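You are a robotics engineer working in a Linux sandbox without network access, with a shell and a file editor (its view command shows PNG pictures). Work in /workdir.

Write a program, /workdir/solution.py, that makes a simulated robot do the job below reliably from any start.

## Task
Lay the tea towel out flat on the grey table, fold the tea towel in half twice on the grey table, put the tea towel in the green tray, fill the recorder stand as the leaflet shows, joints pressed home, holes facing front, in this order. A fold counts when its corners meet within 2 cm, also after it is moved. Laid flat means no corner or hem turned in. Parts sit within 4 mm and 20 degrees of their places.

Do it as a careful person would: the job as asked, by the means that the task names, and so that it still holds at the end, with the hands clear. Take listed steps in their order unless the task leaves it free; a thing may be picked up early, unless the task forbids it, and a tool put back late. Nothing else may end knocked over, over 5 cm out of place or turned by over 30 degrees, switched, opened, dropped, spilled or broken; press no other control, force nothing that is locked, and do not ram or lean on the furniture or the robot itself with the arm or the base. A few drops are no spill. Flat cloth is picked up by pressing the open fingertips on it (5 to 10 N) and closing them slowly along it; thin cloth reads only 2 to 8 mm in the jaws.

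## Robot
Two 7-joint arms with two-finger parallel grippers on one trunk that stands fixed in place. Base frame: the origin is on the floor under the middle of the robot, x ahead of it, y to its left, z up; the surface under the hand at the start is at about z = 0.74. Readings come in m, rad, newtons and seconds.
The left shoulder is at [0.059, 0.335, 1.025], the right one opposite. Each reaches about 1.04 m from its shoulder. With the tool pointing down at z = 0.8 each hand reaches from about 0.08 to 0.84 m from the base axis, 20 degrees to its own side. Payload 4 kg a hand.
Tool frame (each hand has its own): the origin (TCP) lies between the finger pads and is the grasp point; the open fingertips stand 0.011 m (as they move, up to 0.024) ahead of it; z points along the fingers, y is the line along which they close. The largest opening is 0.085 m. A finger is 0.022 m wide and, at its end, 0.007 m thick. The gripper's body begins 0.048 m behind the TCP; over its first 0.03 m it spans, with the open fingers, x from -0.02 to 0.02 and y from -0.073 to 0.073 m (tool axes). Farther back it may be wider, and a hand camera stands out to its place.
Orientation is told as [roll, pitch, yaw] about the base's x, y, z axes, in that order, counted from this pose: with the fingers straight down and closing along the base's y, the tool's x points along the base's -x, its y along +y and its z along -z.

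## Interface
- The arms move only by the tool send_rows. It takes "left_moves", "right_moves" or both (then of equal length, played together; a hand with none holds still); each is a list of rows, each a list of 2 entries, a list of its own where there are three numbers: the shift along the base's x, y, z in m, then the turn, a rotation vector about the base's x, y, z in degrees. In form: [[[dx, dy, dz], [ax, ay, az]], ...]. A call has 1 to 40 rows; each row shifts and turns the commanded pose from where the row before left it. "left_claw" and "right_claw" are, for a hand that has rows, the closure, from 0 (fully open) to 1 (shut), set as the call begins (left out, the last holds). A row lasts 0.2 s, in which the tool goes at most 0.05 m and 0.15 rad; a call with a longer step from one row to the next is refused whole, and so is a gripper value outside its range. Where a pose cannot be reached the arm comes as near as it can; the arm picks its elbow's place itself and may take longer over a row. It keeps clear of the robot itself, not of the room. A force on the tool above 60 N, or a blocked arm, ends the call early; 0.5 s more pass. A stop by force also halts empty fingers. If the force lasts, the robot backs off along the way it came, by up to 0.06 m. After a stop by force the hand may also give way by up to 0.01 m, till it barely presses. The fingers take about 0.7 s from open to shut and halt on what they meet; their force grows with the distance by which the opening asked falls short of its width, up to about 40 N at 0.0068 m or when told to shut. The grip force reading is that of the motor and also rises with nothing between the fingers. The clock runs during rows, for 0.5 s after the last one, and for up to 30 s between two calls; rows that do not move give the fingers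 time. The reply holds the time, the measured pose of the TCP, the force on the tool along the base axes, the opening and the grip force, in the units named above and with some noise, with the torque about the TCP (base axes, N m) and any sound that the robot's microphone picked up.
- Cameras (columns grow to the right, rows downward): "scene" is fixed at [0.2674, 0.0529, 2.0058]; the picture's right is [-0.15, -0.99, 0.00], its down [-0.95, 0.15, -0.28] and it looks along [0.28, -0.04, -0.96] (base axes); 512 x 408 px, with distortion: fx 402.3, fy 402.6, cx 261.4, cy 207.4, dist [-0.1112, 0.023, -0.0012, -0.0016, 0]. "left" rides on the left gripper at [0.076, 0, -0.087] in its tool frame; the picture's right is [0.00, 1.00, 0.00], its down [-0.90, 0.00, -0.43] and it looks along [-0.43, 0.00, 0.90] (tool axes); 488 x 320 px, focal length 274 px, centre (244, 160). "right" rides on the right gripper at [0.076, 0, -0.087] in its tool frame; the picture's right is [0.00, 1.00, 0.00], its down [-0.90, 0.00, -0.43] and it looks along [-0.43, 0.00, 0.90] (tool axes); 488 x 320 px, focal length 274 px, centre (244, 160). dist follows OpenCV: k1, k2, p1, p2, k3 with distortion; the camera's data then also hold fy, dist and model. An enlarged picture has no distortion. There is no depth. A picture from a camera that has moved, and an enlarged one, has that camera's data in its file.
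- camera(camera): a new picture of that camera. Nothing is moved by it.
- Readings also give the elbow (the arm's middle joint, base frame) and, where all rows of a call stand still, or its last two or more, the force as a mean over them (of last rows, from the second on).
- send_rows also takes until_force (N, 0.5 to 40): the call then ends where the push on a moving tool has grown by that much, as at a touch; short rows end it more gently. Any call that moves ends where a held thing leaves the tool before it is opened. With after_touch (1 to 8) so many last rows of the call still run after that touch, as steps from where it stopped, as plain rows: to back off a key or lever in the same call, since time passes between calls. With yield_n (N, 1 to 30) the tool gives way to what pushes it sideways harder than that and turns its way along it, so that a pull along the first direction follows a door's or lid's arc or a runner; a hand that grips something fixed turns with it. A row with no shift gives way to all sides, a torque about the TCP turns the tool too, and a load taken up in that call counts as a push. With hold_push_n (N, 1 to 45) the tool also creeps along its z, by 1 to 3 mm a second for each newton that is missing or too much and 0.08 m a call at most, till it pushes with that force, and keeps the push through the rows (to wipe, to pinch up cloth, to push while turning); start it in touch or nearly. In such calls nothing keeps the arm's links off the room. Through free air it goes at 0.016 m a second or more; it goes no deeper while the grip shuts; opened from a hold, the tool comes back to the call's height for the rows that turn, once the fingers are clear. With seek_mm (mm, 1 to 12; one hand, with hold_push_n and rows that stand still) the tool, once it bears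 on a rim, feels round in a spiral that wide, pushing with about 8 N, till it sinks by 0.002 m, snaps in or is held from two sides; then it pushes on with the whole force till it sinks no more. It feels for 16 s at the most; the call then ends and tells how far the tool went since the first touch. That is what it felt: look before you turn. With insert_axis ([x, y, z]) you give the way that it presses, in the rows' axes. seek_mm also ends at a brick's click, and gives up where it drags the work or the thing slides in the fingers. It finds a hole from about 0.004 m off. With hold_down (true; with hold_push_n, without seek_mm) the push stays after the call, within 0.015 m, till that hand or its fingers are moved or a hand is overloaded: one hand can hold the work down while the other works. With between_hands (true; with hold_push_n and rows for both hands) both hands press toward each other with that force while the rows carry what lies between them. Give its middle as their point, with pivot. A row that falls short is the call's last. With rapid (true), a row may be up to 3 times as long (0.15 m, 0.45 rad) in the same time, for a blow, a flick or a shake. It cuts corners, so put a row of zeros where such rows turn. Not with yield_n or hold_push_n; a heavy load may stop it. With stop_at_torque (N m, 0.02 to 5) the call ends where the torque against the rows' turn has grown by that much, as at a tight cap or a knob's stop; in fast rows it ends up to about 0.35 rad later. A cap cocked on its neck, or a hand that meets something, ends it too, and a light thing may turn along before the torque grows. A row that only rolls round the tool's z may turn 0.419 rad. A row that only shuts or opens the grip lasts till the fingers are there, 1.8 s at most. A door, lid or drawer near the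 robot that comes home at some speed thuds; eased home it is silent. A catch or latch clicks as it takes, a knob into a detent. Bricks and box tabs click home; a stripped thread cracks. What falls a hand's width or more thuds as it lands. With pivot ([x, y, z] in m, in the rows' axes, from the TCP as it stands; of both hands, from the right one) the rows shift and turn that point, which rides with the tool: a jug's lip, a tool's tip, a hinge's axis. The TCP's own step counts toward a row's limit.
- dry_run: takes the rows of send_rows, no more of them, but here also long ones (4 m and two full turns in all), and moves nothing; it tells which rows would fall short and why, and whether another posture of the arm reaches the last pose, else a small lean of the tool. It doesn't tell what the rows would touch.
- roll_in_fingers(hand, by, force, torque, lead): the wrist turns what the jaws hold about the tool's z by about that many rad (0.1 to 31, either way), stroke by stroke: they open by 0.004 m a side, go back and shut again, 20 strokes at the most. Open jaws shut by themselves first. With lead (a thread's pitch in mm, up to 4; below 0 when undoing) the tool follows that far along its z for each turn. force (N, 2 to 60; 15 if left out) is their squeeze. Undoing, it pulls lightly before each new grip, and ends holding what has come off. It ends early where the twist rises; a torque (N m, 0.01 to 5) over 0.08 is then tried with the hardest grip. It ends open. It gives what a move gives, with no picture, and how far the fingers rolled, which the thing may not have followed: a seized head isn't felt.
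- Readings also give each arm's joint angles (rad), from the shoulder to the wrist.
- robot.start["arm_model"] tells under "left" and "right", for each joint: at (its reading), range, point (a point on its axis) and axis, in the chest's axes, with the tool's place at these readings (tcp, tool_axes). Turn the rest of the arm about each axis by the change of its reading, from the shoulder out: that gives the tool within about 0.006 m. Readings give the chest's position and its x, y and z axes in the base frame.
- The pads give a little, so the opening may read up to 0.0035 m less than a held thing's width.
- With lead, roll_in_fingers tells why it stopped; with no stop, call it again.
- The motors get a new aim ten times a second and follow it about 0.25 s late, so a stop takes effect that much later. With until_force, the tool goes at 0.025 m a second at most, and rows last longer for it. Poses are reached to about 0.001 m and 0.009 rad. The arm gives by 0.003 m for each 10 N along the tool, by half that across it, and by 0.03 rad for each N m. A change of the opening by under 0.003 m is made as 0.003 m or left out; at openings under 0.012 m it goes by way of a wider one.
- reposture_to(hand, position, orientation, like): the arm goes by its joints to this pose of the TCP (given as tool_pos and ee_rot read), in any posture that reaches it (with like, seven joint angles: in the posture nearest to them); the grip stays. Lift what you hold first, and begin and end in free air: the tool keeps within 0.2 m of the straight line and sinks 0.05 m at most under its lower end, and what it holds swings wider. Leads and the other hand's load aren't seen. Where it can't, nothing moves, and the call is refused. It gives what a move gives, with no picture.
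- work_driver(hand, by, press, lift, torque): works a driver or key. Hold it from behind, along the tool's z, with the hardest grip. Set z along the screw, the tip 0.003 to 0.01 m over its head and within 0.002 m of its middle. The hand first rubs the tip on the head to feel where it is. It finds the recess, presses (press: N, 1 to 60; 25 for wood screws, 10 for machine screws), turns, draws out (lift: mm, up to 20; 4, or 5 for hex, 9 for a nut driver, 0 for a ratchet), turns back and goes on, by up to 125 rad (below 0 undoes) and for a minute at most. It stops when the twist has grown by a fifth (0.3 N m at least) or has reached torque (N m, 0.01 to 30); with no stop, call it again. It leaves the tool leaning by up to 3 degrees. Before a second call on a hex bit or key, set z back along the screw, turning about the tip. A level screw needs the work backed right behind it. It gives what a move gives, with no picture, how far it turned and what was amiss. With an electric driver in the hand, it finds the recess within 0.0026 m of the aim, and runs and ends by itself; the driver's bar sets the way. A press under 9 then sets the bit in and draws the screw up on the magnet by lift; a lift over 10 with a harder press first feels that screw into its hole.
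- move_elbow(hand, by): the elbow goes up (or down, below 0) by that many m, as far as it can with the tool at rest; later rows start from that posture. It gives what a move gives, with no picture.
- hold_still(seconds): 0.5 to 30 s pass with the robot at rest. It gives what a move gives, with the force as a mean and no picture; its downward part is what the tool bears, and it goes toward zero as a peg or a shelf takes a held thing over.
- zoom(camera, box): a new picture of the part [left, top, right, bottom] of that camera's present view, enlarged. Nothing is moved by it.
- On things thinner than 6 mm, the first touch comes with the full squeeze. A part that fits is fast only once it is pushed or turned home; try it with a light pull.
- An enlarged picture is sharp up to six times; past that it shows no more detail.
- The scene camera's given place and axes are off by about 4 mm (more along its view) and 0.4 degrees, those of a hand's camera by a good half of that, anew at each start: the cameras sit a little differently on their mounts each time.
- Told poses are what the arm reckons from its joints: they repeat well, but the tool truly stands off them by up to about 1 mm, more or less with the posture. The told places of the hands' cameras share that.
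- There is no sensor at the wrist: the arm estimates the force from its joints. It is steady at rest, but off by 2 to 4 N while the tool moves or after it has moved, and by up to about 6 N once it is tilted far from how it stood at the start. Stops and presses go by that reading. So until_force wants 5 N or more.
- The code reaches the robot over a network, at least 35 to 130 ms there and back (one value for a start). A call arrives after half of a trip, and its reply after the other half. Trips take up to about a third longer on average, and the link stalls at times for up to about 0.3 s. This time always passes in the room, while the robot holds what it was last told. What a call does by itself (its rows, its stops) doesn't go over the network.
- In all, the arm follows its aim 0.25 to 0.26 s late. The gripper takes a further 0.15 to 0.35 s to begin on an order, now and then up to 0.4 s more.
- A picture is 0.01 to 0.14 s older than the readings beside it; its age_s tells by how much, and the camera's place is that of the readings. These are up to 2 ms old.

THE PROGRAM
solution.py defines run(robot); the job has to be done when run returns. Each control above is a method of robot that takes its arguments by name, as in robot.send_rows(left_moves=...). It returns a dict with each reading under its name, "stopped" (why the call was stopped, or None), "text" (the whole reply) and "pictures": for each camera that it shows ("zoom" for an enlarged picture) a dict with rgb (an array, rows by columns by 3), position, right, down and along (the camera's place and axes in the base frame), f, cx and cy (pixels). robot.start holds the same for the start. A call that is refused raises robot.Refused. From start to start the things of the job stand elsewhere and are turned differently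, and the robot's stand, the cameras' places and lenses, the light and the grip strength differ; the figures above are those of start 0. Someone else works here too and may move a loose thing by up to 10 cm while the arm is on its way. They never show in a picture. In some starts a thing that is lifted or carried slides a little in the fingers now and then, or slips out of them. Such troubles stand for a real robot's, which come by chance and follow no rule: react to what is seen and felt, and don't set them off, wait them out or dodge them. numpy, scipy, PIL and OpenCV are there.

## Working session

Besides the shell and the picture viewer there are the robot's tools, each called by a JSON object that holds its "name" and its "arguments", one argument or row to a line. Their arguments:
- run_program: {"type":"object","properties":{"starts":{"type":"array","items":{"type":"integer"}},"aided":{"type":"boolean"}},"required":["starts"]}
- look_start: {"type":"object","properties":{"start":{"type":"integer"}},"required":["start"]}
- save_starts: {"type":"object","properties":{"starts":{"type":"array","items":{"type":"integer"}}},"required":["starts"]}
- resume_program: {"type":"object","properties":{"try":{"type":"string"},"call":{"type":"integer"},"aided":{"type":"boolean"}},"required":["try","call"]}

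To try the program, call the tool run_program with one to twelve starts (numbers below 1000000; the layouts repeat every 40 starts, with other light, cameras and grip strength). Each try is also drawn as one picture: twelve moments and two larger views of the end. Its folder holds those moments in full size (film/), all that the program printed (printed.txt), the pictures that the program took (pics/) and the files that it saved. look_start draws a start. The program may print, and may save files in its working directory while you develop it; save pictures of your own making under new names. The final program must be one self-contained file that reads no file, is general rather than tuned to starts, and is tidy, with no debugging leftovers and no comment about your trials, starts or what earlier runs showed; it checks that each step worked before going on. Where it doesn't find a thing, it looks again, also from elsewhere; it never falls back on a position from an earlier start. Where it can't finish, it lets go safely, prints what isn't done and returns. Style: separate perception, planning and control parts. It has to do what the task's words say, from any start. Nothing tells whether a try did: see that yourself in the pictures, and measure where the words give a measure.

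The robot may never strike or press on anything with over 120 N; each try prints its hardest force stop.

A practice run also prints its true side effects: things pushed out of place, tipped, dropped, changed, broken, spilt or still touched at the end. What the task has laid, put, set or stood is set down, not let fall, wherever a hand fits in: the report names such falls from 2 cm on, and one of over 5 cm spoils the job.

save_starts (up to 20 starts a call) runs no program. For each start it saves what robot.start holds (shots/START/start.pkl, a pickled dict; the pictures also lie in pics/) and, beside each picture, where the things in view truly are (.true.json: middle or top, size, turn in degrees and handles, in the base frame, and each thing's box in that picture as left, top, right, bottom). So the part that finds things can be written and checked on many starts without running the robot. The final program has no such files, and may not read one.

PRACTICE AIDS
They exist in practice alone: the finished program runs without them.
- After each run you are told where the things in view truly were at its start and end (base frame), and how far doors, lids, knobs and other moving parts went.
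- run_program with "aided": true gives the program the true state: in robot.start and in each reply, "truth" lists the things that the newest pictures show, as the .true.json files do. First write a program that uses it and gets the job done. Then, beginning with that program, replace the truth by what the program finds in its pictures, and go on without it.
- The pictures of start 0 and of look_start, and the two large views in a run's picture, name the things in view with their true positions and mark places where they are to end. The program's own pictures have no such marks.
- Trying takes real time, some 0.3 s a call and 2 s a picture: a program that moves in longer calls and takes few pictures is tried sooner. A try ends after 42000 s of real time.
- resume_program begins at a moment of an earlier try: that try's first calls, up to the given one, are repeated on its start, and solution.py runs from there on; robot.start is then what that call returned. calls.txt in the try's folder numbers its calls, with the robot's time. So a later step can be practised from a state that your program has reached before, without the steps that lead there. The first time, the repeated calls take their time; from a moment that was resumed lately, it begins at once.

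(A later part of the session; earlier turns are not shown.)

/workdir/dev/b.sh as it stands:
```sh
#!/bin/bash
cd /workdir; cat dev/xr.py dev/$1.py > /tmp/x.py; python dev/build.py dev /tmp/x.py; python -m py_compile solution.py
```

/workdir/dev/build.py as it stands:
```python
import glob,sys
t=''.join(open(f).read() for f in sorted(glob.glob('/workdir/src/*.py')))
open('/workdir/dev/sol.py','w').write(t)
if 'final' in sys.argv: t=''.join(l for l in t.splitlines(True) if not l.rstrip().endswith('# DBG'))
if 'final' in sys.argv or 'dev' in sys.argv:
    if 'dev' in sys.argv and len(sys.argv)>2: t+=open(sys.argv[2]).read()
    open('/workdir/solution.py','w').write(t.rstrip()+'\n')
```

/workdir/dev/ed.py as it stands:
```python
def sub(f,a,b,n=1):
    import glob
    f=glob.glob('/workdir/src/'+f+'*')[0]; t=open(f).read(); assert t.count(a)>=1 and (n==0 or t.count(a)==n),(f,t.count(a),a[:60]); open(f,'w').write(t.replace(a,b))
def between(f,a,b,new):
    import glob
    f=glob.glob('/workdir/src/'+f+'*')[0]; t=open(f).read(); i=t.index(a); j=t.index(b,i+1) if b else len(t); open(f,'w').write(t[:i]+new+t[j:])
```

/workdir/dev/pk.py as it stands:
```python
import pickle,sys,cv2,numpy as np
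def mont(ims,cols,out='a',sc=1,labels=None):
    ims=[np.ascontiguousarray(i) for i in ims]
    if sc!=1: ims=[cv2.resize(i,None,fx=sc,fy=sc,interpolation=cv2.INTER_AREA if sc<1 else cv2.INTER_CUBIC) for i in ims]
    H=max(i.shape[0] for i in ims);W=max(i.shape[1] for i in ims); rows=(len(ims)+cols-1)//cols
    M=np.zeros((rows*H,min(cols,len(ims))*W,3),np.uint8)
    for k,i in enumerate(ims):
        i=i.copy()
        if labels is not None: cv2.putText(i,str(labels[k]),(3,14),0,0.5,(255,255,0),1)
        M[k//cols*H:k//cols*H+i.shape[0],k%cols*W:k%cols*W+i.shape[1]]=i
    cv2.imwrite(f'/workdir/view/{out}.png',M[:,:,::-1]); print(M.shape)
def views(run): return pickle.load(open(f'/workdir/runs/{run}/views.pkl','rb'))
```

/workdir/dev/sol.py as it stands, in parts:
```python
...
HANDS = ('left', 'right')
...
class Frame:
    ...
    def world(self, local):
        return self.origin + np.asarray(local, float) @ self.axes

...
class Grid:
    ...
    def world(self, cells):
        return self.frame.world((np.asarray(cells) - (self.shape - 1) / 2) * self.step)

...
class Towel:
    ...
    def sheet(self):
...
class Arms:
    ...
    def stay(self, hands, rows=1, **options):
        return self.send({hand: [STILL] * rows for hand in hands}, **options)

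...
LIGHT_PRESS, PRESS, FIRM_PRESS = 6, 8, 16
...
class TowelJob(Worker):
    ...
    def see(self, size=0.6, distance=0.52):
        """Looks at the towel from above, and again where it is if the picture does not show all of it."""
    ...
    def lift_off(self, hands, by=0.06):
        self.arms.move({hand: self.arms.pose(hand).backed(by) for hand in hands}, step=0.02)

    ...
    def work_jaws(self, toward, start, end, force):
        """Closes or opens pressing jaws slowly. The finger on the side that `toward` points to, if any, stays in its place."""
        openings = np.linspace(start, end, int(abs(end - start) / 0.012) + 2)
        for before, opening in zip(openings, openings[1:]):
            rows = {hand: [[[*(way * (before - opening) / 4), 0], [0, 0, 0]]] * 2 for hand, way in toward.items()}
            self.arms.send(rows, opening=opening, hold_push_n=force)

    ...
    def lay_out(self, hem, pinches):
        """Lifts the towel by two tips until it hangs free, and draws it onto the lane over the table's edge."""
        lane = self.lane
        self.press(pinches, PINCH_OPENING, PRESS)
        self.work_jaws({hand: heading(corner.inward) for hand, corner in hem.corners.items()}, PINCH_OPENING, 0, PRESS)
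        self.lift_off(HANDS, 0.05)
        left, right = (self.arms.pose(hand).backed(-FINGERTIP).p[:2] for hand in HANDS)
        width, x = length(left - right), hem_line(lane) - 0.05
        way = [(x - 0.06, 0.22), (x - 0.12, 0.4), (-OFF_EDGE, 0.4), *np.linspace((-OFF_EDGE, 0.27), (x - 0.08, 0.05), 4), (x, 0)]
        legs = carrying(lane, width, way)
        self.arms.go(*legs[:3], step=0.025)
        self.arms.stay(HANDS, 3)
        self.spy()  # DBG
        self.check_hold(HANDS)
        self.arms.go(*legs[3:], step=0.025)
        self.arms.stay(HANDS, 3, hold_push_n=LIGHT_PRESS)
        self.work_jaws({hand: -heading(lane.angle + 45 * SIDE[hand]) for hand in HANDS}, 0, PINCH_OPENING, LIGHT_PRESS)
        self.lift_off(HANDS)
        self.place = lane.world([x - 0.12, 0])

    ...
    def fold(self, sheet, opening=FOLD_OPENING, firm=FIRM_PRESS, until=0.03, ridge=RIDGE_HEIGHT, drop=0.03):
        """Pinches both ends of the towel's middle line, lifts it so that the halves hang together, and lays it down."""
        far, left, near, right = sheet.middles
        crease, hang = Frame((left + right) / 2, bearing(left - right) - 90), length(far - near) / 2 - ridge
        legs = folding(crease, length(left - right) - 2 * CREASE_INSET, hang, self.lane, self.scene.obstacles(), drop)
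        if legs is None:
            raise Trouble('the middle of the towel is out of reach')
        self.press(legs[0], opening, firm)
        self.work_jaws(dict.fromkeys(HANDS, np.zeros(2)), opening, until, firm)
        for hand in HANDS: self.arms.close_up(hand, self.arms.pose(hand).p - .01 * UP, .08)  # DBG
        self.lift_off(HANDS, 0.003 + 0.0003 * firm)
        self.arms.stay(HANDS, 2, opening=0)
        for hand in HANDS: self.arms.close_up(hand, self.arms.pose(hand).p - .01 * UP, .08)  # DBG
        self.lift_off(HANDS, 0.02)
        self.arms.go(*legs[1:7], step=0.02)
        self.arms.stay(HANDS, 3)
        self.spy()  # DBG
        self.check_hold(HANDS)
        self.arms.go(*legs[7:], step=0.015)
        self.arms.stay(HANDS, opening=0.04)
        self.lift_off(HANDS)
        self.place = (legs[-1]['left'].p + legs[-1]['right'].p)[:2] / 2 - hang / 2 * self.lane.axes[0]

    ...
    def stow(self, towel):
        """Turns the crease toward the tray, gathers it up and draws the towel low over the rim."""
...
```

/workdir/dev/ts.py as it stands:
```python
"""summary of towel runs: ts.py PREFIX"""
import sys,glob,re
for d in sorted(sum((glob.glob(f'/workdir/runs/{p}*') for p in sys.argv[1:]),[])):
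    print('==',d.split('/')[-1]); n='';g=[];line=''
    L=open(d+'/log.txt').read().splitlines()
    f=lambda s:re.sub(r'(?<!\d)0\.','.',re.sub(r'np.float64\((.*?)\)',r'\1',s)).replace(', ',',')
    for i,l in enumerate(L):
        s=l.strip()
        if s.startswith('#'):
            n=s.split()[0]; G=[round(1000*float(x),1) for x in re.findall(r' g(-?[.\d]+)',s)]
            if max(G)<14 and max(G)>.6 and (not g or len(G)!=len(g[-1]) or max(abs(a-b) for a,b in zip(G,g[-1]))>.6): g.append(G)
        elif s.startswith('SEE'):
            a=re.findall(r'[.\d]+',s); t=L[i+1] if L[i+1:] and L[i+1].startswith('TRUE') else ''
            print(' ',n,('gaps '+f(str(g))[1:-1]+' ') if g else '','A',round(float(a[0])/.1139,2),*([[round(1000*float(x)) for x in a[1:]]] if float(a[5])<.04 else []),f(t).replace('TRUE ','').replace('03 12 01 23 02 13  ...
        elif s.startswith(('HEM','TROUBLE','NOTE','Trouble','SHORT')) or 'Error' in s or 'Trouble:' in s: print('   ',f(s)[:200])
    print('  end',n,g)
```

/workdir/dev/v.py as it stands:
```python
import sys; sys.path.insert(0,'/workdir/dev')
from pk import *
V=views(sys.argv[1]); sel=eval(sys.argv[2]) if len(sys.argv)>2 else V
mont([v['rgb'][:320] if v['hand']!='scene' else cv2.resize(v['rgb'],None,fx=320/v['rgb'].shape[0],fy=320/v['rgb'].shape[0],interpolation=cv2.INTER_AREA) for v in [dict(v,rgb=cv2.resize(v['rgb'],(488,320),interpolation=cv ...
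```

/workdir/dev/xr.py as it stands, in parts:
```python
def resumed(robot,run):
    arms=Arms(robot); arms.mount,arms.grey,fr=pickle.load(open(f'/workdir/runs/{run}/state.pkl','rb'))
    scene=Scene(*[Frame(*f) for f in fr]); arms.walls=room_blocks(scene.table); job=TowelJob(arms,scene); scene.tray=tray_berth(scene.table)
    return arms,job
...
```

{"name": "resume_program", "arguments": {
  "try": "064_start36",
  "call": 151,
  "aided": true
}}

```text
start 36: the program ran to its end; ended at 465 s after 64 calls; force stops 0; side effects: drying towel is still touched; picture: runs/068_start36/film.png
truly, at the start (base frame, m): tea towel middle [0.486, 0.074, 0.757], its own corners [[0.389, 0.022, 0.755], [0.453, 0.073, 0.741], [0.649, 0.028, 0.761], [0.46, 0.207, 0.741]], 30% lying open; grey table top [0.593, 0.044, 0.74], turned -87.0 degrees; towel tray top [0.472, 0.345, 0.744], turned -96.0 degrees; recorder stand middle [0.474, -0.141, 0.765], turned -117.0 degrees; cleaning rod middle [0.668, -0.444, 0.855], turned -98.0 degrees; cream foot joint middle [0.485, -0.354, 0.781], turned -98.0 degrees; red foot joint middle [0.431, -0.485, 0.754], turned 161.0 degrees; blue foot joint middle [0.422, -0.345, 0.781], turned -98.0 degrees; cream middle joint middle [0.538, -0.431, 0.835], turned -98.0 degrees; cream head joint middle [0.612, -0.373, 0.811], turned -98.0 degrees; red middle joint middle [0.602, -0.44, 0.835], turned -98.0 degrees; red head joint middle [0.548, -0.364, 0.811], turned -98.0 degrees; blue middle joint middle [0.675, -0.382, 0.835], turned -98.0 degrees; blue head joint middle [0.475, -0.422, 0.811], turned -98.0 degrees; drying board middle [0.543, -0.397, 0.759], turned -98.0 degrees; green tray middle [0.472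, 0.345, 0.755], turned -96.0 degrees
truly, at the end (base frame, m): tea towel middle [0.47, 0.18, 0.745], its own corners [[0.493, 0.33, 0.745], [0.324, 0.17, 0.745], [0.323, 0.169, 0.741], [0.495, 0.328, 0.741]], 41% lying open; grey table top [0.593, 0.044, 0.74], turned -87.0 degrees; towel tray top [0.413, 0.511, 0.744], turned -87.0 degrees; recorder stand middle [0.474, -0.141, 0.765], turned -117.0 degrees; cleaning rod middle [0.668, -0.444, 0.855], turned -98.0 degrees; cream foot joint middle [0.485, -0.354, 0.781], turned -98.0 degrees; red foot joint middle [0.431, -0.485, 0.754], turned 161.0 degrees; blue foot joint middle [0.422, -0.345, 0.781], turned -98.0 degrees; cream middle joint middle [0.538, -0.431, 0.835], turned -98.0 degrees; cream head joint middle [0.612, -0.373, 0.811], turned -98.0 degrees; red middle joint middle [0.602, -0.44, 0.835], turned -98.0 degrees; red head joint middle [0.548, -0.364, 0.811], turned -98.0 degrees; blue middle joint middle [0.675, -0.382, 0.835], turned -98.0 degrees; blue head joint middle [0.475, -0.422, 0.811], turned -98.0 degrees; green tray middle [0.413, 0.511, 0.755], turned -87.0 degrees
```

```bash
cd /workdir && python dev/ts.py 068 && python dev/v.py 068_start36 'V[1:]' 5 .75
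```

```text
== 068_start36
  #2  A 0.51 [194, 296, 192, 297, 3, 4] open .51 top .747 [5,4,294,293,295,292]
    NOTE .07 [(.03,16),(.012,16),(0,16)] [([29.3,30.5],[-24,28,26,-25],4),([11.5,11.5],[-29,34,32,-30],2),([7.3,6.5],[-29,34,32,-29],5)]
  #28 gaps [11.5,11.5],[7.3,6.5]  A 0.5 [193, 293, 192, 294, 4, 2] open .51 top .75 [6,5,288,289,292,286]
    NOTE .0381 [(.022,12),(.012,12),(0,12)] [([21.5,20.8],[-7,9,9,-7],5),([12.0,11.2],[-14,13,13,-12],2),([2.5,3.5],[-15,16,16,-13],11)]
  #48 gaps [12.0,11.2],[6.7,6.5],[2.5,3.5]  A 0.49 [194, 288, 193, 289, 4, 2] open .51 top .755 [5,4,285,286,287,285]
    NOTE .0649 [(.03,12),(.012,12),(0,0)] [([30.0,30.0],[-18,18,18,-16],4),([11.2,10.7],[-26,29,29,-26],3),([4.5,4.0],[-25,28,28,-25],5)]
  end #62 [[11.2, 10.7], [10.5, 10.7], [4.5, 4.0]]
(720, 1830, 3)
```

View /workdir/view/a.png

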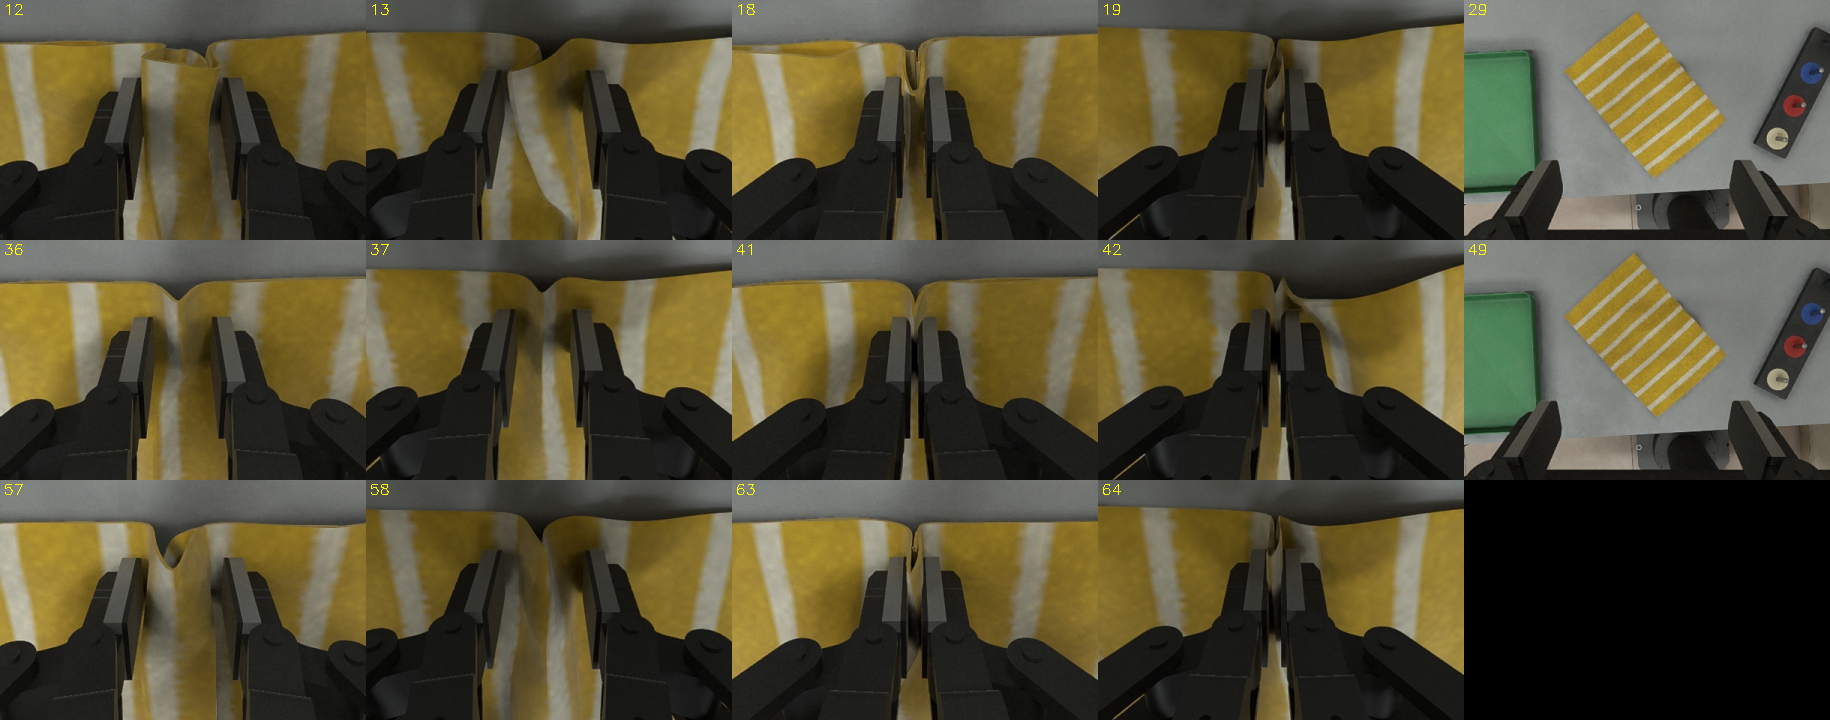

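```bash
cd /workdir; python - <<'E'
import sys; sys.path.insert(0,'dev')
from ed import *
sub('80',"""        self.arms.stay(HANDS, 3, hold_push_n=LIGHT_PRESS)
        self.work_jaws(dict.fromkeys(HANDS, np.zeros(2)), until, 0, LIGHT_PRESS)
""","""        self.lift_off(HANDS, 0.003 + 0.0003 * firm)
        self.arms.stay(HANDS, 2, opening=0)
""")
E
cat > dev/x4.py <<'E'
def test(robot):
    arms,job=resumed(robot,'036_start36'); L=job.lane; job.place=L.world([.2,0]); arms.watch=1
    job.fold(job.see(.5).sheet(),.07,14,.012,.028,.04); job.stow(job.see(.3,.45))
E
dev/b.sh x4; grep -A1 -E "#(59|60|61|62) " runs/068*/log.txt | cut -c1-230
```

```text
   #59 t461 l<[0.4236, 0.2322, 0.7665] y312 l0@8> F[-1.6, -0.9, 11.7] g0.0205 e[0.3, 0.28, 1.36] r<[0.5223, 0.124, 0.7659] y132 l0@42> F[-2.7, -0.5, 12.3] g0.0208 e[0.32, -0.07, 1.23] 12  
      C [[495, 333, 6], [319, 169, 5], [319, 168, 1], [497, 332, 1], 0.771]
   #60 t462 l<[0.4234, 0.2326, 0.7666] y312 l0@-40> F[-1.9, 0.1, 13.1] g0.0112 e[0.31, 0.28, 1.36] r<[0.5218, 0.1236, 0.7661] y132 l1@42> F[-2.0, -0.6, 11.2] g0.0107 e[0.32, -0.07, 1.23] 12  
      C [[492, 330, 6], [323, 173, 5], [322, 172, 1], [493, 328, 1], 0.771]
   #61 t463 l<[0.4214, 0.2331, 0.7675] y312 l0@-93> F[-0.3, -0.1, 0.2] g0.0105 e[0.3, 0.28, 1.37] r<[0.5216, 0.1231, 0.7662] y132 l1@42> F[-0.5, 0.7, 3.7] g0.0107 e[0.32, -0.07, 1.23]  
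      C [[493, 330, 6], [322, 173, 5], [322, 171, 1], [494, 329, 1], 0.772]
   #62 t465 l<[0.4214, 0.2328, 0.768] y312 l0@-82> F[-0.3, -0.3, -0.4] g0.0045 e[0.3, 0.28, 1.36] r<[0.5213, 0.1226, 0.7665] y132 l1@29> F[-3.5, 0.2, 4.2] g0.004 e[0.32, -0.07, 1.23]  
      C [[493, 330, 5], [324, 170, 5], [323, 169, 1], [495, 328, 1], 0.773]
```

{"name": "resume_program", "arguments": {
  "try": "064_start36",
  "call": 151,
  "aided": true
}}

```text
start 36: the program ran to its end; ended at 443 s after 57 calls; force stops 0; side effects: none; picture: runs/069_start36/film.png
truly, at the start (base frame, m): tea towel middle [0.486, 0.074, 0.757], its own corners [[0.389, 0.022, 0.755], [0.453, 0.073, 0.741], [0.649, 0.028, 0.761], [0.46, 0.207, 0.741]], 30% lying open; grey table top [0.593, 0.044, 0.74], turned -87.0 degrees; towel tray top [0.472, 0.345, 0.744], turned -96.0 degrees; recorder stand middle [0.474, -0.141, 0.765], turned -117.0 degrees; cleaning rod middle [0.668, -0.444, 0.855], turned -98.0 degrees; cream foot joint middle [0.485, -0.354, 0.781], turned -98.0 degrees; red foot joint middle [0.431, -0.485, 0.754], turned 161.0 degrees; blue foot joint middle [0.422, -0.345, 0.781], turned -98.0 degrees; cream middle joint middle [0.538, -0.431, 0.835], turned -98.0 degrees; cream head joint middle [0.612, -0.373, 0.811], turned -98.0 degrees; red middle joint middle [0.602, -0.44, 0.835], turned -98.0 degrees; red head joint middle [0.548, -0.364, 0.811], turned -98.0 degrees; blue middle joint middle [0.675, -0.382, 0.835], turned -98.0 degrees; blue head joint middle [0.475, -0.422, 0.811], turned -98.0 degrees; drying board middle [0.543, -0.397, 0.759], turned -98.0 degrees; green tray middle [0.472, 0.345, 0.755], turned -96.0 degrees
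truly, at the end (base frame, m): tea towel middle [0.41, 0.52, 0.752], its own corners [[0.316, 0.45, 0.745], [0.323, 0.448, 0.751], [0.321, 0.449, 0.748], [0.32, 0.447, 0.747]], 23% lying open; grey table top [0.593, 0.044, 0.74], turned -87.0 degrees; towel tray top [0.413, 0.511, 0.744], turned -87.0 degrees; recorder stand middle [0.474, -0.141, 0.765], turned -117.0 degrees; cleaning rod middle [0.668, -0.444, 0.855], turned -98.0 degrees; cream foot joint middle [0.485, -0.354, 0.781], turned -98.0 degrees; red foot joint middle [0.431, -0.485, 0.754], turned 161.0 degrees; blue foot joint middle [0.422, -0.345, 0.781], turned -98.0 degrees; cream middle joint middle [0.538, -0.431, 0.835], turned -98.0 degrees; cream head joint middle [0.612, -0.373, 0.811], turned -98.0 degrees; red middle joint middle [0.602, -0.44, 0.835], turned -98.0 degrees; red head joint middle [0.548, -0.364, 0.811], turned -98.0 degrees; blue middle joint middle [0.675, -0.382, 0.835], turned -98.0 degrees; blue head joint middle [0.475, -0.422, 0.811], turned -98.0 degrees; green tray middle [0.413, 0.511, 0.755], turned -87.0 degrees; drying board middle [0.543, -0.397, 0.759], turned -98.0 degrees
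```

```bash
cd /workdir && R=$(ls runs | tail -1) && python dev/ts.py $R && python dev/v.py $R 'V[1:]' 4 .8; grep " C " runs/$R/log.txt | uniq | sed -n 8,22p
```

```text
== 069_start36
  #2  A 0.51 [194, 296, 192, 297, 3, 4] open .51 top .747 [5,4,294,293,295,292]
  #28 gaps [11.2,12.0],[4.5,3.5]  A 0.24 [194, 137, 196, 139, 5, 2] open .26 top .763 [5,4,14,4,10,8]
  #36  A 0.24 [137, 195, 136, 197, 5, 2] open .26 top .763 [6,4,14,4,11,8]
  #56 gaps [11.5],[5.3]  A 0.23 [133, 192, 132, 202, 9, 1] open .23 top .782 [5,3,9,2,5,5]
  end #56 []
(512, 1560, 3)
      C [[497, 328, 6], [321, 178, 5], [320, 176, 1], [496, 326, 1], 0.772]
      C [[496, 327, 6], [323, 174, 5], [321, 173, 1], [496, 325, 1], 0.773]
      C [[495, 324, 6], [325, 174, 5], [324, 173, 1], [495, 322, 1], 0.793]
      C [[251, 261, 26], [218, 255, 29], [224, 255, 28], [235, 259, 25], 0.911]
      C [[258, 261, 27], [222, 255, 29], [229, 255, 27], [239, 259, 25], 0.911]
      C [[395, 273, 1], [385, 265, 7], [387, 268, 3], [391, 269, 2], 0.806]
      C [[393, 273, 1], [383, 265, 6], [385, 267, 3], [389, 269, 2], 0.786]
      C [[393, 273, 1], [383, 265, 7], [385, 267, 3], [389, 269, 2], 0.763]
      C [[393, 273, 1], [383, 264, 7], [385, 267, 3], [389, 268, 2], 0.762]
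      C [[393, 272, 1], [383, 264, 7], [385, 267, 3], [389, 268, 2], 0.761]
      C [[331, 182, 1], [339, 171, 6], [337, 174, 3], [335, 178, 2], 0.762]
      C [[331, 183, 1], [339, 172, 6], [337, 174, 3], [335, 178, 2], 0.763]
      C [[332, 183, 1], [340, 172, 6], [338, 174, 3], [336, 179, 2], 0.766]
      C [[333, 185, 1], [341, 174, 6], [339, 176, 3], [337, 181, 2], 0.775]
      C [[333, 186, 1], [341, 175, 6], [339, 177, 3], [338, 181, 2], 0.778]
```

View /workdir/view/a.png

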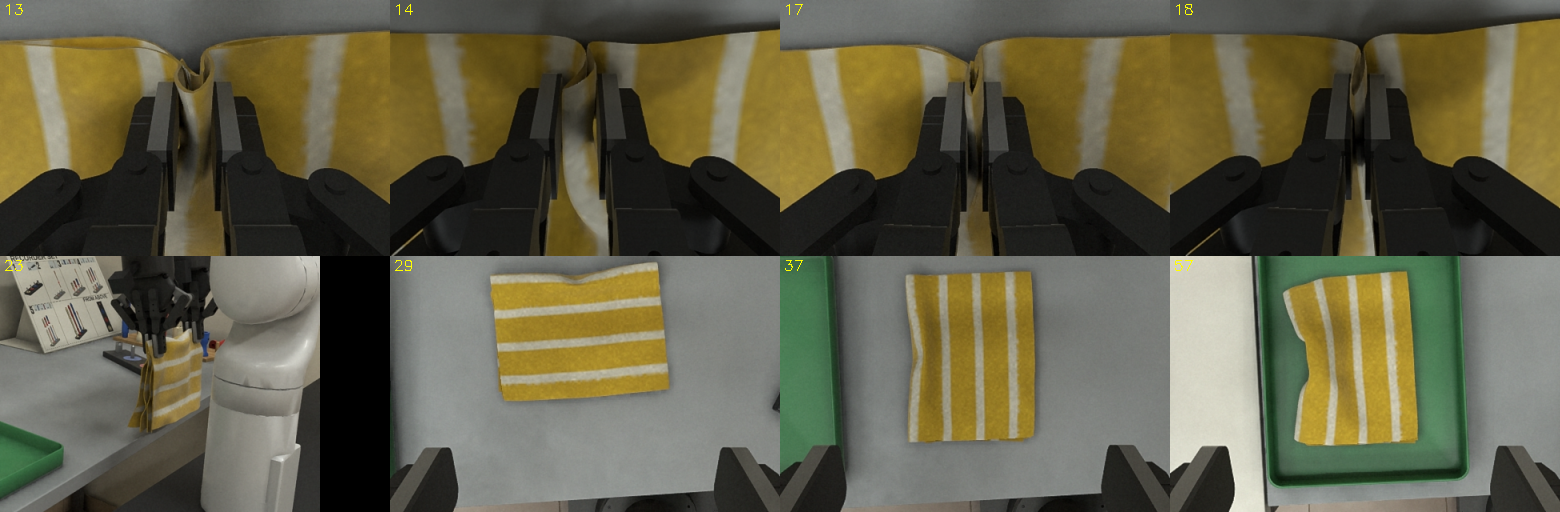

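```bash
cd /workdir; cp -r src dev/src_ctx8; sed -n 1,254p src/50_reach.py | grep -v '^$' | sed -n 1,215p; sed -n '/    def run/,$p' src/90_recorder.py | head -60; cat dev/t11.py
```

```text
# ============================================================================
# Planning
# ============================================================================
SHOULDER = {'left': np.array([0.06, 0.335, 1.025]), 'right': np.array([0.06, -0.335, 1.025])}
UPPER_ARM, FOREARM, WRIST_TO_TCP = 0.421, 0.314, 0.31
WIDEST = 0.0853
CAMERA_IN_TOOL = np.array([0.076, 0.0, -0.087])
CAMERA_TILT = 25.5
DOWN_AXES = np.diag([-1.0, 1.0, -1.0])
def lean_matrix(lean):
    return turned([lean[1], -lean[0], 0], 1)
class Pose:
    """A tool pose: turned by `yaw` about the vertical, then tipped so that the fingers point toward `lean`.
    The length of `lean` is the angle from straight down. At yaw 180 the camera is on the far side.
    """
    def __init__(self, p, yaw=180.0, lean=(0, 0)):
        self.p, self.yaw, self.lean = np.array(p, float), float(yaw), np.array(lean, float)
        self.axes = lean_matrix(self.lean) @ turned(UP, self.yaw) @ DOWN_AXES
    @staticmethod
    def of(p, axes, near_yaw=180.0):
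        lean = unit(axes[:2, 2]) * np.degrees(np.arccos(np.clip(-axes[2, 2], -1, 1)))
        upright = lean_matrix(lean).T @ axes @ DOWN_AXES
        return Pose(p, near_yaw + wrap(bearing(upright[:, 0]) - near_yaw), lean)
    def shifted(self, by):
        return Pose(self.p + (at_height(by, 0.0) if len(by) == 2 else by), self.yaw, self.lean)
    def at_z(self, z):
        return Pose(at_height(self.p, z), self.yaw, self.lean)
    def backed(self, by):
        return self.shifted(-by * self.axes[:, 2])
    def toward(self, other, t):
        return Pose(self.p + t * (other.p - self.p), self.yaw + t * (other.yaw - self.yaw),
                    self.lean + t * (other.lean - self.lean))
    def turn_to(self, other):
        return abs(other.yaw - self.yaw) + length(other.lean - self.lean)
    def world(self, points):
        return self.p + np.asarray(points) @ self.axes.T
    def local(self, points):
        return (np.asarray(points) - self.p) @ self.axes
    def __repr__(s): return f'<{np.round(s.p, 4).tolist()} y{s.yaw:.0f} l{length(s.lean):.0f}@{bearing(s.lean):.0f}>'  # DBG
def middle_yaw(hand, pose):
    """The yaw at which the last wrist joint is in the middle of its range."""
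    return 180 + bearing(pose.backed(WRIST_TO_TCP).p - SHOULDER[hand])
def forearm_to(wrist):
    """The direction of the forearm, elbow up, for a wrist that far from its shoulder."""
    span, along = length(wrist), unit(wrist)
    foot = (UPPER_ARM ** 2 - FOREARM ** 2 + span ** 2) / (2 * span)
    return unit((span - foot) * along - np.sqrt(UPPER_ARM ** 2 - foot ** 2) * unit(UP - along[2] * along))
def in_reach(hand, pose, twist=158):
    """Whether the arm gets to the pose elbow up, with room in its joints.
    The wrist has to stay bent downward: where it straightens, the elbow swings out sideways.
    """
    wrist = pose.p - WRIST_TO_TCP * pose.axes[:, 2] - SHOULDER[hand]
    near_trunk = wrist[0] < 0.08 + 0.1 * max(0, -SIDE[hand] * wrist[1])
    if near_trunk or not 0.31 < length(wrist) < 0.71 or abs(pose.yaw - 180 - bearing(wrist)) > twist:
        return False
    forearm, outward = forearm_to(wrist), at_height(unit(wrist[:2]), 0.0)
    under = forearm[2] * outward - (forearm @ outward) * UP
    return forearm @ pose.axes[:, 2] > np.cos(np.radians(108)) and under @ pose.axes[:, 2] > 0.2
def eased(hand, pose, way=None, most=50):
    """The pose, leaned no more than the arm needs: along `way`, else along the line from the shoulder."""
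    way = unit((pose.p - SHOULDER[hand])[:2]) if way is None else way
    options = (Pose(pose.p, pose.yaw, pose.lean + way * lean) for lean in sorted(range(-most, most + 1, 2), key=abs))
    return next((option for option in options if in_reach(hand, option, twist=np.inf)), None)
def unwound(hand, pose):
    """The same pose with its yaw inside the last joint's range."""
    middle = middle_yaw(hand, pose)
    return Pose(pose.p, middle + wrap(pose.yaw - middle), pose.lean)
def eye(target, yaw, tilt, distance):
    """The pose whose camera looks at the target along `yaw`, `tilt` away from straight down."""
    pose = Pose(np.zeros(3), yaw, heading(yaw) * (tilt - CAMERA_TILT))
    sight = lean_matrix(heading(yaw) * tilt) @ -UP
    return pose.shifted(np.asarray(target) - sight * distance - pose.world(CAMERA_IN_TOOL))
def finger_reach(opening):
    """How far the fingertips stand ahead of the TCP."""
    return np.sqrt(0.0571 ** 2 - (opening / 2 - 0.0051) ** 2) - 0.032
def hand_balls(opening):
    """Balls (x, y, z, radius in the tool frame) that fill the fingers, the gripper, the camera and the wrist."""
    inner, tip = opening / 2, finger_reach(opening)
    links = [((inner + 0.0035, tip - 0.0035), (inner + 0.008, tip - 0.04), 0.011, 0.004),
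             ((inner + 0.008, tip - 0.04), (inner + 0.0255, tip - 0.051), 0.0135, 0.007),
             ((inner + 0.0255, tip - 0.051), (0.062, -0.08), 0.0135, 0.007),
             ((inner + 0.008, tip - 0.046), (0.0132, -0.077), 0.0195, 0.007)]
    balls = [(x, side * y, z, radius) for start, end, half_width, radius in links for y, z in np.linspace(start, end, 5)
             for x in np.linspace(radius - half_width, half_width - radius, 3) for side in (1, -1)]
    balls += [(0, y, -0.1, 0.034) for y in (-0.012, 0.012)] + [(0, 0, z, 0.046) for z in np.arange(-0.33, -0.12, 0.025)]
    balls += [(x, y, -0.102, 0.02) for x in (-0.038, 0.055, 0.08) for y in (-0.012, 0.012)]
    return np.array(balls)
def placed(balls, pose):
    return np.column_stack([pose.world(balls[:, :3]), balls[:, 3]])
@dataclass(eq=False)
class Block:
    """An upright box to keep clear of."""
    frame: Frame
    size: np.ndarray
    top: float
    def distance(self, points):
        return outside(*(np.abs(self.frame.local(points)) - np.asarray(self.size) / 2).T, points[:, 2] - self.top)
class Tent(Block):
    """A folded card that stands on its two long edges."""
    def distance(self, points):
        x, y = np.abs(self.frame.local(points)).T
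        slope = unit([self.top - TABLE_Z, self.size[0] / 2])
        return outside(x * slope[0] + (points[:, 2] - self.top) * slope[1] - 0.01, y - self.size[1] / 2 - 0.01,
                       points[:, 2] - self.top)
class OtherHand:
    """The hand that stays where it is, with the margin that the robot keeps from it."""
    def __init__(self, pose):
        self.balls = placed(np.array([(0, 0, z, 0.085) for z in np.arange(-0.33, 0, 0.05)] + [(0.06, 0, -0.1, 0.07)]), pose)
    def distance(self, points):
        return (np.linalg.norm(points[:, None] - self.balls[:, :3], axis=2) - self.balls[:, 3]).min(1)
def clearance(balls, obstacles):
    return min((float((thing.distance(balls[:, :3]) - balls[:, 3]).min()) for thing in obstacles), default=1.0)
def room_blocks(table):
    """The walls behind and to the right of the table, and the robot's own stand."""
    return [Block(Frame(table.world([TABLE_SIZE[0] / 2 + 0.5, 0]), table.angle), (1, 4), 3),
            Block(Frame(table.world([0, -TABLE_SIZE[1] / 2 - 0.5]), table.angle), (4, 1), 3),
            Block(Frame(np.zeros(2), 0), (0.4, 0.94), 0.75)]
class Chain:
    """An arm's joints, for foreseeing where its elbow goes."""
    def __init__(self, model, chest):
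        self.zero, self.axes = np.array(model['at']), np.array(model['axis'], float)
        self.points = np.vstack([model['point'], model['tcp']]) + chest
    def joints(self, angles):
        points, axes = self.points.copy(), self.axes.copy()
        for i, angle in enumerate(np.degrees(angles - self.zero)):
            turn = turned(axes[i], angle)
            points[i + 1:] = points[i] + (points[i + 1:] - points[i]) @ turn.T
            axes[i + 1:] = axes[i + 1:] @ turn.T
        return points, axes
    def jacobian(self, angles):
        points, axes = self.joints(angles)
        return np.vstack([np.cross(axes, points[7] - points[:7]).T, axes.T])
    def safe_rows(self, angles, rows, walls):
        """How many of the rows can run before the elbow has swung too far aside or toward a wall."""
        angles = np.array(angles, float)
        for count, (shift, turn) in enumerate(rows):
            for _ in range(2):
                angles += np.linalg.pinv(self.jacobian(angles), 0.01) @ np.r_[shift, np.radians(turn)] / 2
            shoulder, elbow, wrist = self.joints(angles)[0][[1, 3, 5]]
            aside = unit(np.cross(UP, wrist - shoulder))
            swing = (elbow - shoulder) @ aside
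            room, best = (clearance(np.array([[*place, 0]]), walls) for place in (elbow, elbow - swing * aside))
            if abs(swing) > 0.15 or abs(angles[2]) > 0.8 or room < min(0.11, best - 0.025):
                return count
        return len(rows)
    def untwisting(self, angles):
        """Postures, all with the same tool pose, that take the twist out of the upper arm and so raise the elbow."""
        angles, count, postures = np.array(angles, float), int(abs(angles[2]) / 0.45) + 1, []
        step = -angles[2] / count / 10
        for _ in range(count):
            for _ in range(10):
                jacobian = self.jacobian(angles)
                angles += np.insert(np.linalg.pinv(np.delete(jacobian, 2, 1), 0.01) @ (-step * jacobian[:, 2]), 2, step)
            postures.append(angles.copy())
        return postures
def way_clearance(poses, balls, obstacles):
    """The least clearance along straight legs between poses."""
    steps = [a.toward(b, t) for a, b in zip(poses, poses[1:])
             for t in np.linspace(0, 1, int(length(b.p - a.p) / 0.012 + a.turn_to(b) / 8) + 2)]
    return clearance(np.concatenate([placed(balls, pose) for pose in steps]), obstacles)
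def route(hand, start, goal, balls, obstacles):
    """Poses that lead up, across and down to the goal, no higher than need be; None if there is no way."""
    def climb(pose, z):
        return [eased(hand, pose.at_z(level)) for level in np.linspace(pose.p[2], z, int((z - pose.p[2]) / 0.09) + 2)[1:]]
    walls = obstacles[:2]
    beside_wall = min(clearance(placed(balls, pose), walls) for pose in (start, goal))
    for bulge in (0, 0.1):
        for z in np.arange(max(start.p[2], goal.p[2]), 1.35, 0.025):
            up, down = climb(start, z), climb(goal, z)
            if None in up + down:
                break
            ends = [pose.shifted([0, bulge]) for pose in (up[-1], down[-1])]
            across = [eased(hand, ends[0].toward(ends[1], t)) for t in (np.linspace(0, 1, 5) if bulge else (0.25, 0.5, 0.75))]
            level = [up[-1], *across, down[-1]]
            if None not in across and way_clearance(level, balls, obstacles[2:]) > 0.022 \
                    and way_clearance(level, balls, walls) > min(0.022, beside_wall - 0.003):
                return [*up, *across, *down[::-1], goal]
    return None
def viewpoint(hand, target, yaw, tilt, distance, obstacles, screens=()):
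    """A clear, reachable camera pose near the one asked for, with no screen before the target; None if there is none."""
    changes = sorted(itertools.product(range(-40, 41, 10), range(-30, 21, 5), range(0, 21, 4)),
                     key=lambda c: abs(c[0]) + 2 * abs(c[1]) + 2 * c[2])
    balls = hand_balls(WIDEST)
    for more_yaw, more_tilt, farther in changes:
        pose = unwound(hand, eye(target, yaw + more_yaw, tilt + more_tilt, distance + farther / 100))
        sight = np.column_stack([np.linspace(target, pose.world(CAMERA_IN_TOOL), 30)[2:], np.full(28, 0.012)])
        if in_reach(hand, pose) and clearance(placed(balls, pose), obstacles) > 0.03 and clearance(sight, screens) > 0:
            return pose
    return None
    def run(self):
        """Returns what is left undone."""
        self.survey_board()
        undone = {}
        for key in LEAFLET_ORDER:
            try:
                if self.hold:
                    raise Trouble('the hand is not free')
                if (BELOW.get(key[0]), key[1]) in undone:
                    raise Trouble('the joint below it is missing')
                self.fit(key)
            except Trouble as trouble:
                undone[key] = f'the {key[1]} {key[0]} is not in the stand ({trouble})'
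        return list(undone.values())

    def views_round(self, place, distance):
        pictures = (self.look('right', at_height(place, TABLE_Z + 0.06), yaw, 30, distance) for yaw in (325, 250, 110, 35))
        return [picture for picture in pictures if picture]

    def survey_board(self):
        """Finds the board anew, and all loose parts on and about it."""
        pictures = self.views_round(self.scene.board.origin, 0.38)
        self.arms.tune('right', pictures)
        pictures = [self.arms.tuned('right', picture.data) for picture in pictures]
        self.scene.board = find_board(pictures, self.scene.table) or self.scene.board
        grid = Grid(self.scene.board, (0.56, 0.44), 0.003)
        self.scene.loose = {key: part for key, part in self.scene.loose.items()
                            if box_distance(*grid.frame.local(part.middle), (0.4, 0.3)) > 0}
        for key in sorted(LEAFLET_ORDER, key=lambda key: -PROFILES[key[0]][0, -1]):
            if key not in self.scene.fitted and key not in self.scene.loose:
                self.note(key, self.scene.search(pictures, key, grid))

    def note(self, key, part):
        self.scene.loose.pop(key, None)
        if part:
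            self.scene.loose[key] = part

    def seek(self, key):
        """Looks for a part that is not where it was last seen: about the board, then all over the table."""
        self.survey_board()
        for place in (self.scene.stand.origin, self.scene.table.world([-0.08, 0.12])):
            if key not in self.scene.loose:
                self.note(key, self.scene.search(self.views_round(place, 0.42), key, Grid(Frame(place, 0), (0.6, 0.7), 0.003)))
        if key not in self.scene.loose:
            raise Trouble('it was not found')

    def look_on(self, *view):
        """The left hand's picture, in a list that is empty if there is no place to look from."""
        picture = None
        with contextlib.suppress(Trouble):
            picture = self.look('left', *view)
        self.travel('left', REST['left'])
        return [picture] if picture else []

    def from_aside(self, part):
        return self.look_on(part.middle, self.scene.stand.angle + 280, 55, 0.36, part.length + 0.05)

    def find_stand_again(self):
        pictures = self.look_on(at_height(self.scene.stand.origin, STAND_TOP_Z), 280, 40, 0.5) + [self.arms.picture('right')]
        self.scene.stand = find_stand(pictures, self.scene.table) or self.scene.stand
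from lay import *
def d(legs): return legs and ' '.join(f"{length(legs[0][h].lean):.0f}/{max(length(l[h].lean) for l in legs):.0f}/{length(legs[-1][h].lean):.0f}" for h in legs[0])
for s in ALL:
    sc,T=scene_of(s); L=towel_lane(sc); ob=sc.obstacles(); t=time.time(); out=[]
    if .28<L.origin[0]<.38: continue
    x=hem_line(L)
    try: out.append(d(carrying(L,.2,[(x-.05,0),(.2,.41),(-.025,.41),(-.025,.3),(x-.05,0)]))); out.append(d(carrying(L,.234,[(.38,0)])))
    except Trouble: out.append('X')
    out.append(d(folding(Frame(L.world([.215,0]),L.angle),.25,.145,L,ob)))
    l=turning(Frame(L.world([.135,0]),L.angle),L,ob); out.append(d(l)); out.append(l and round(l[-1]['left'].yaw-l[0]['left'].yaw))
    print(s,np.round(L.origin,2),round(L.angle),round(x,2),*out,round(time.time()-t),sep='|')
```

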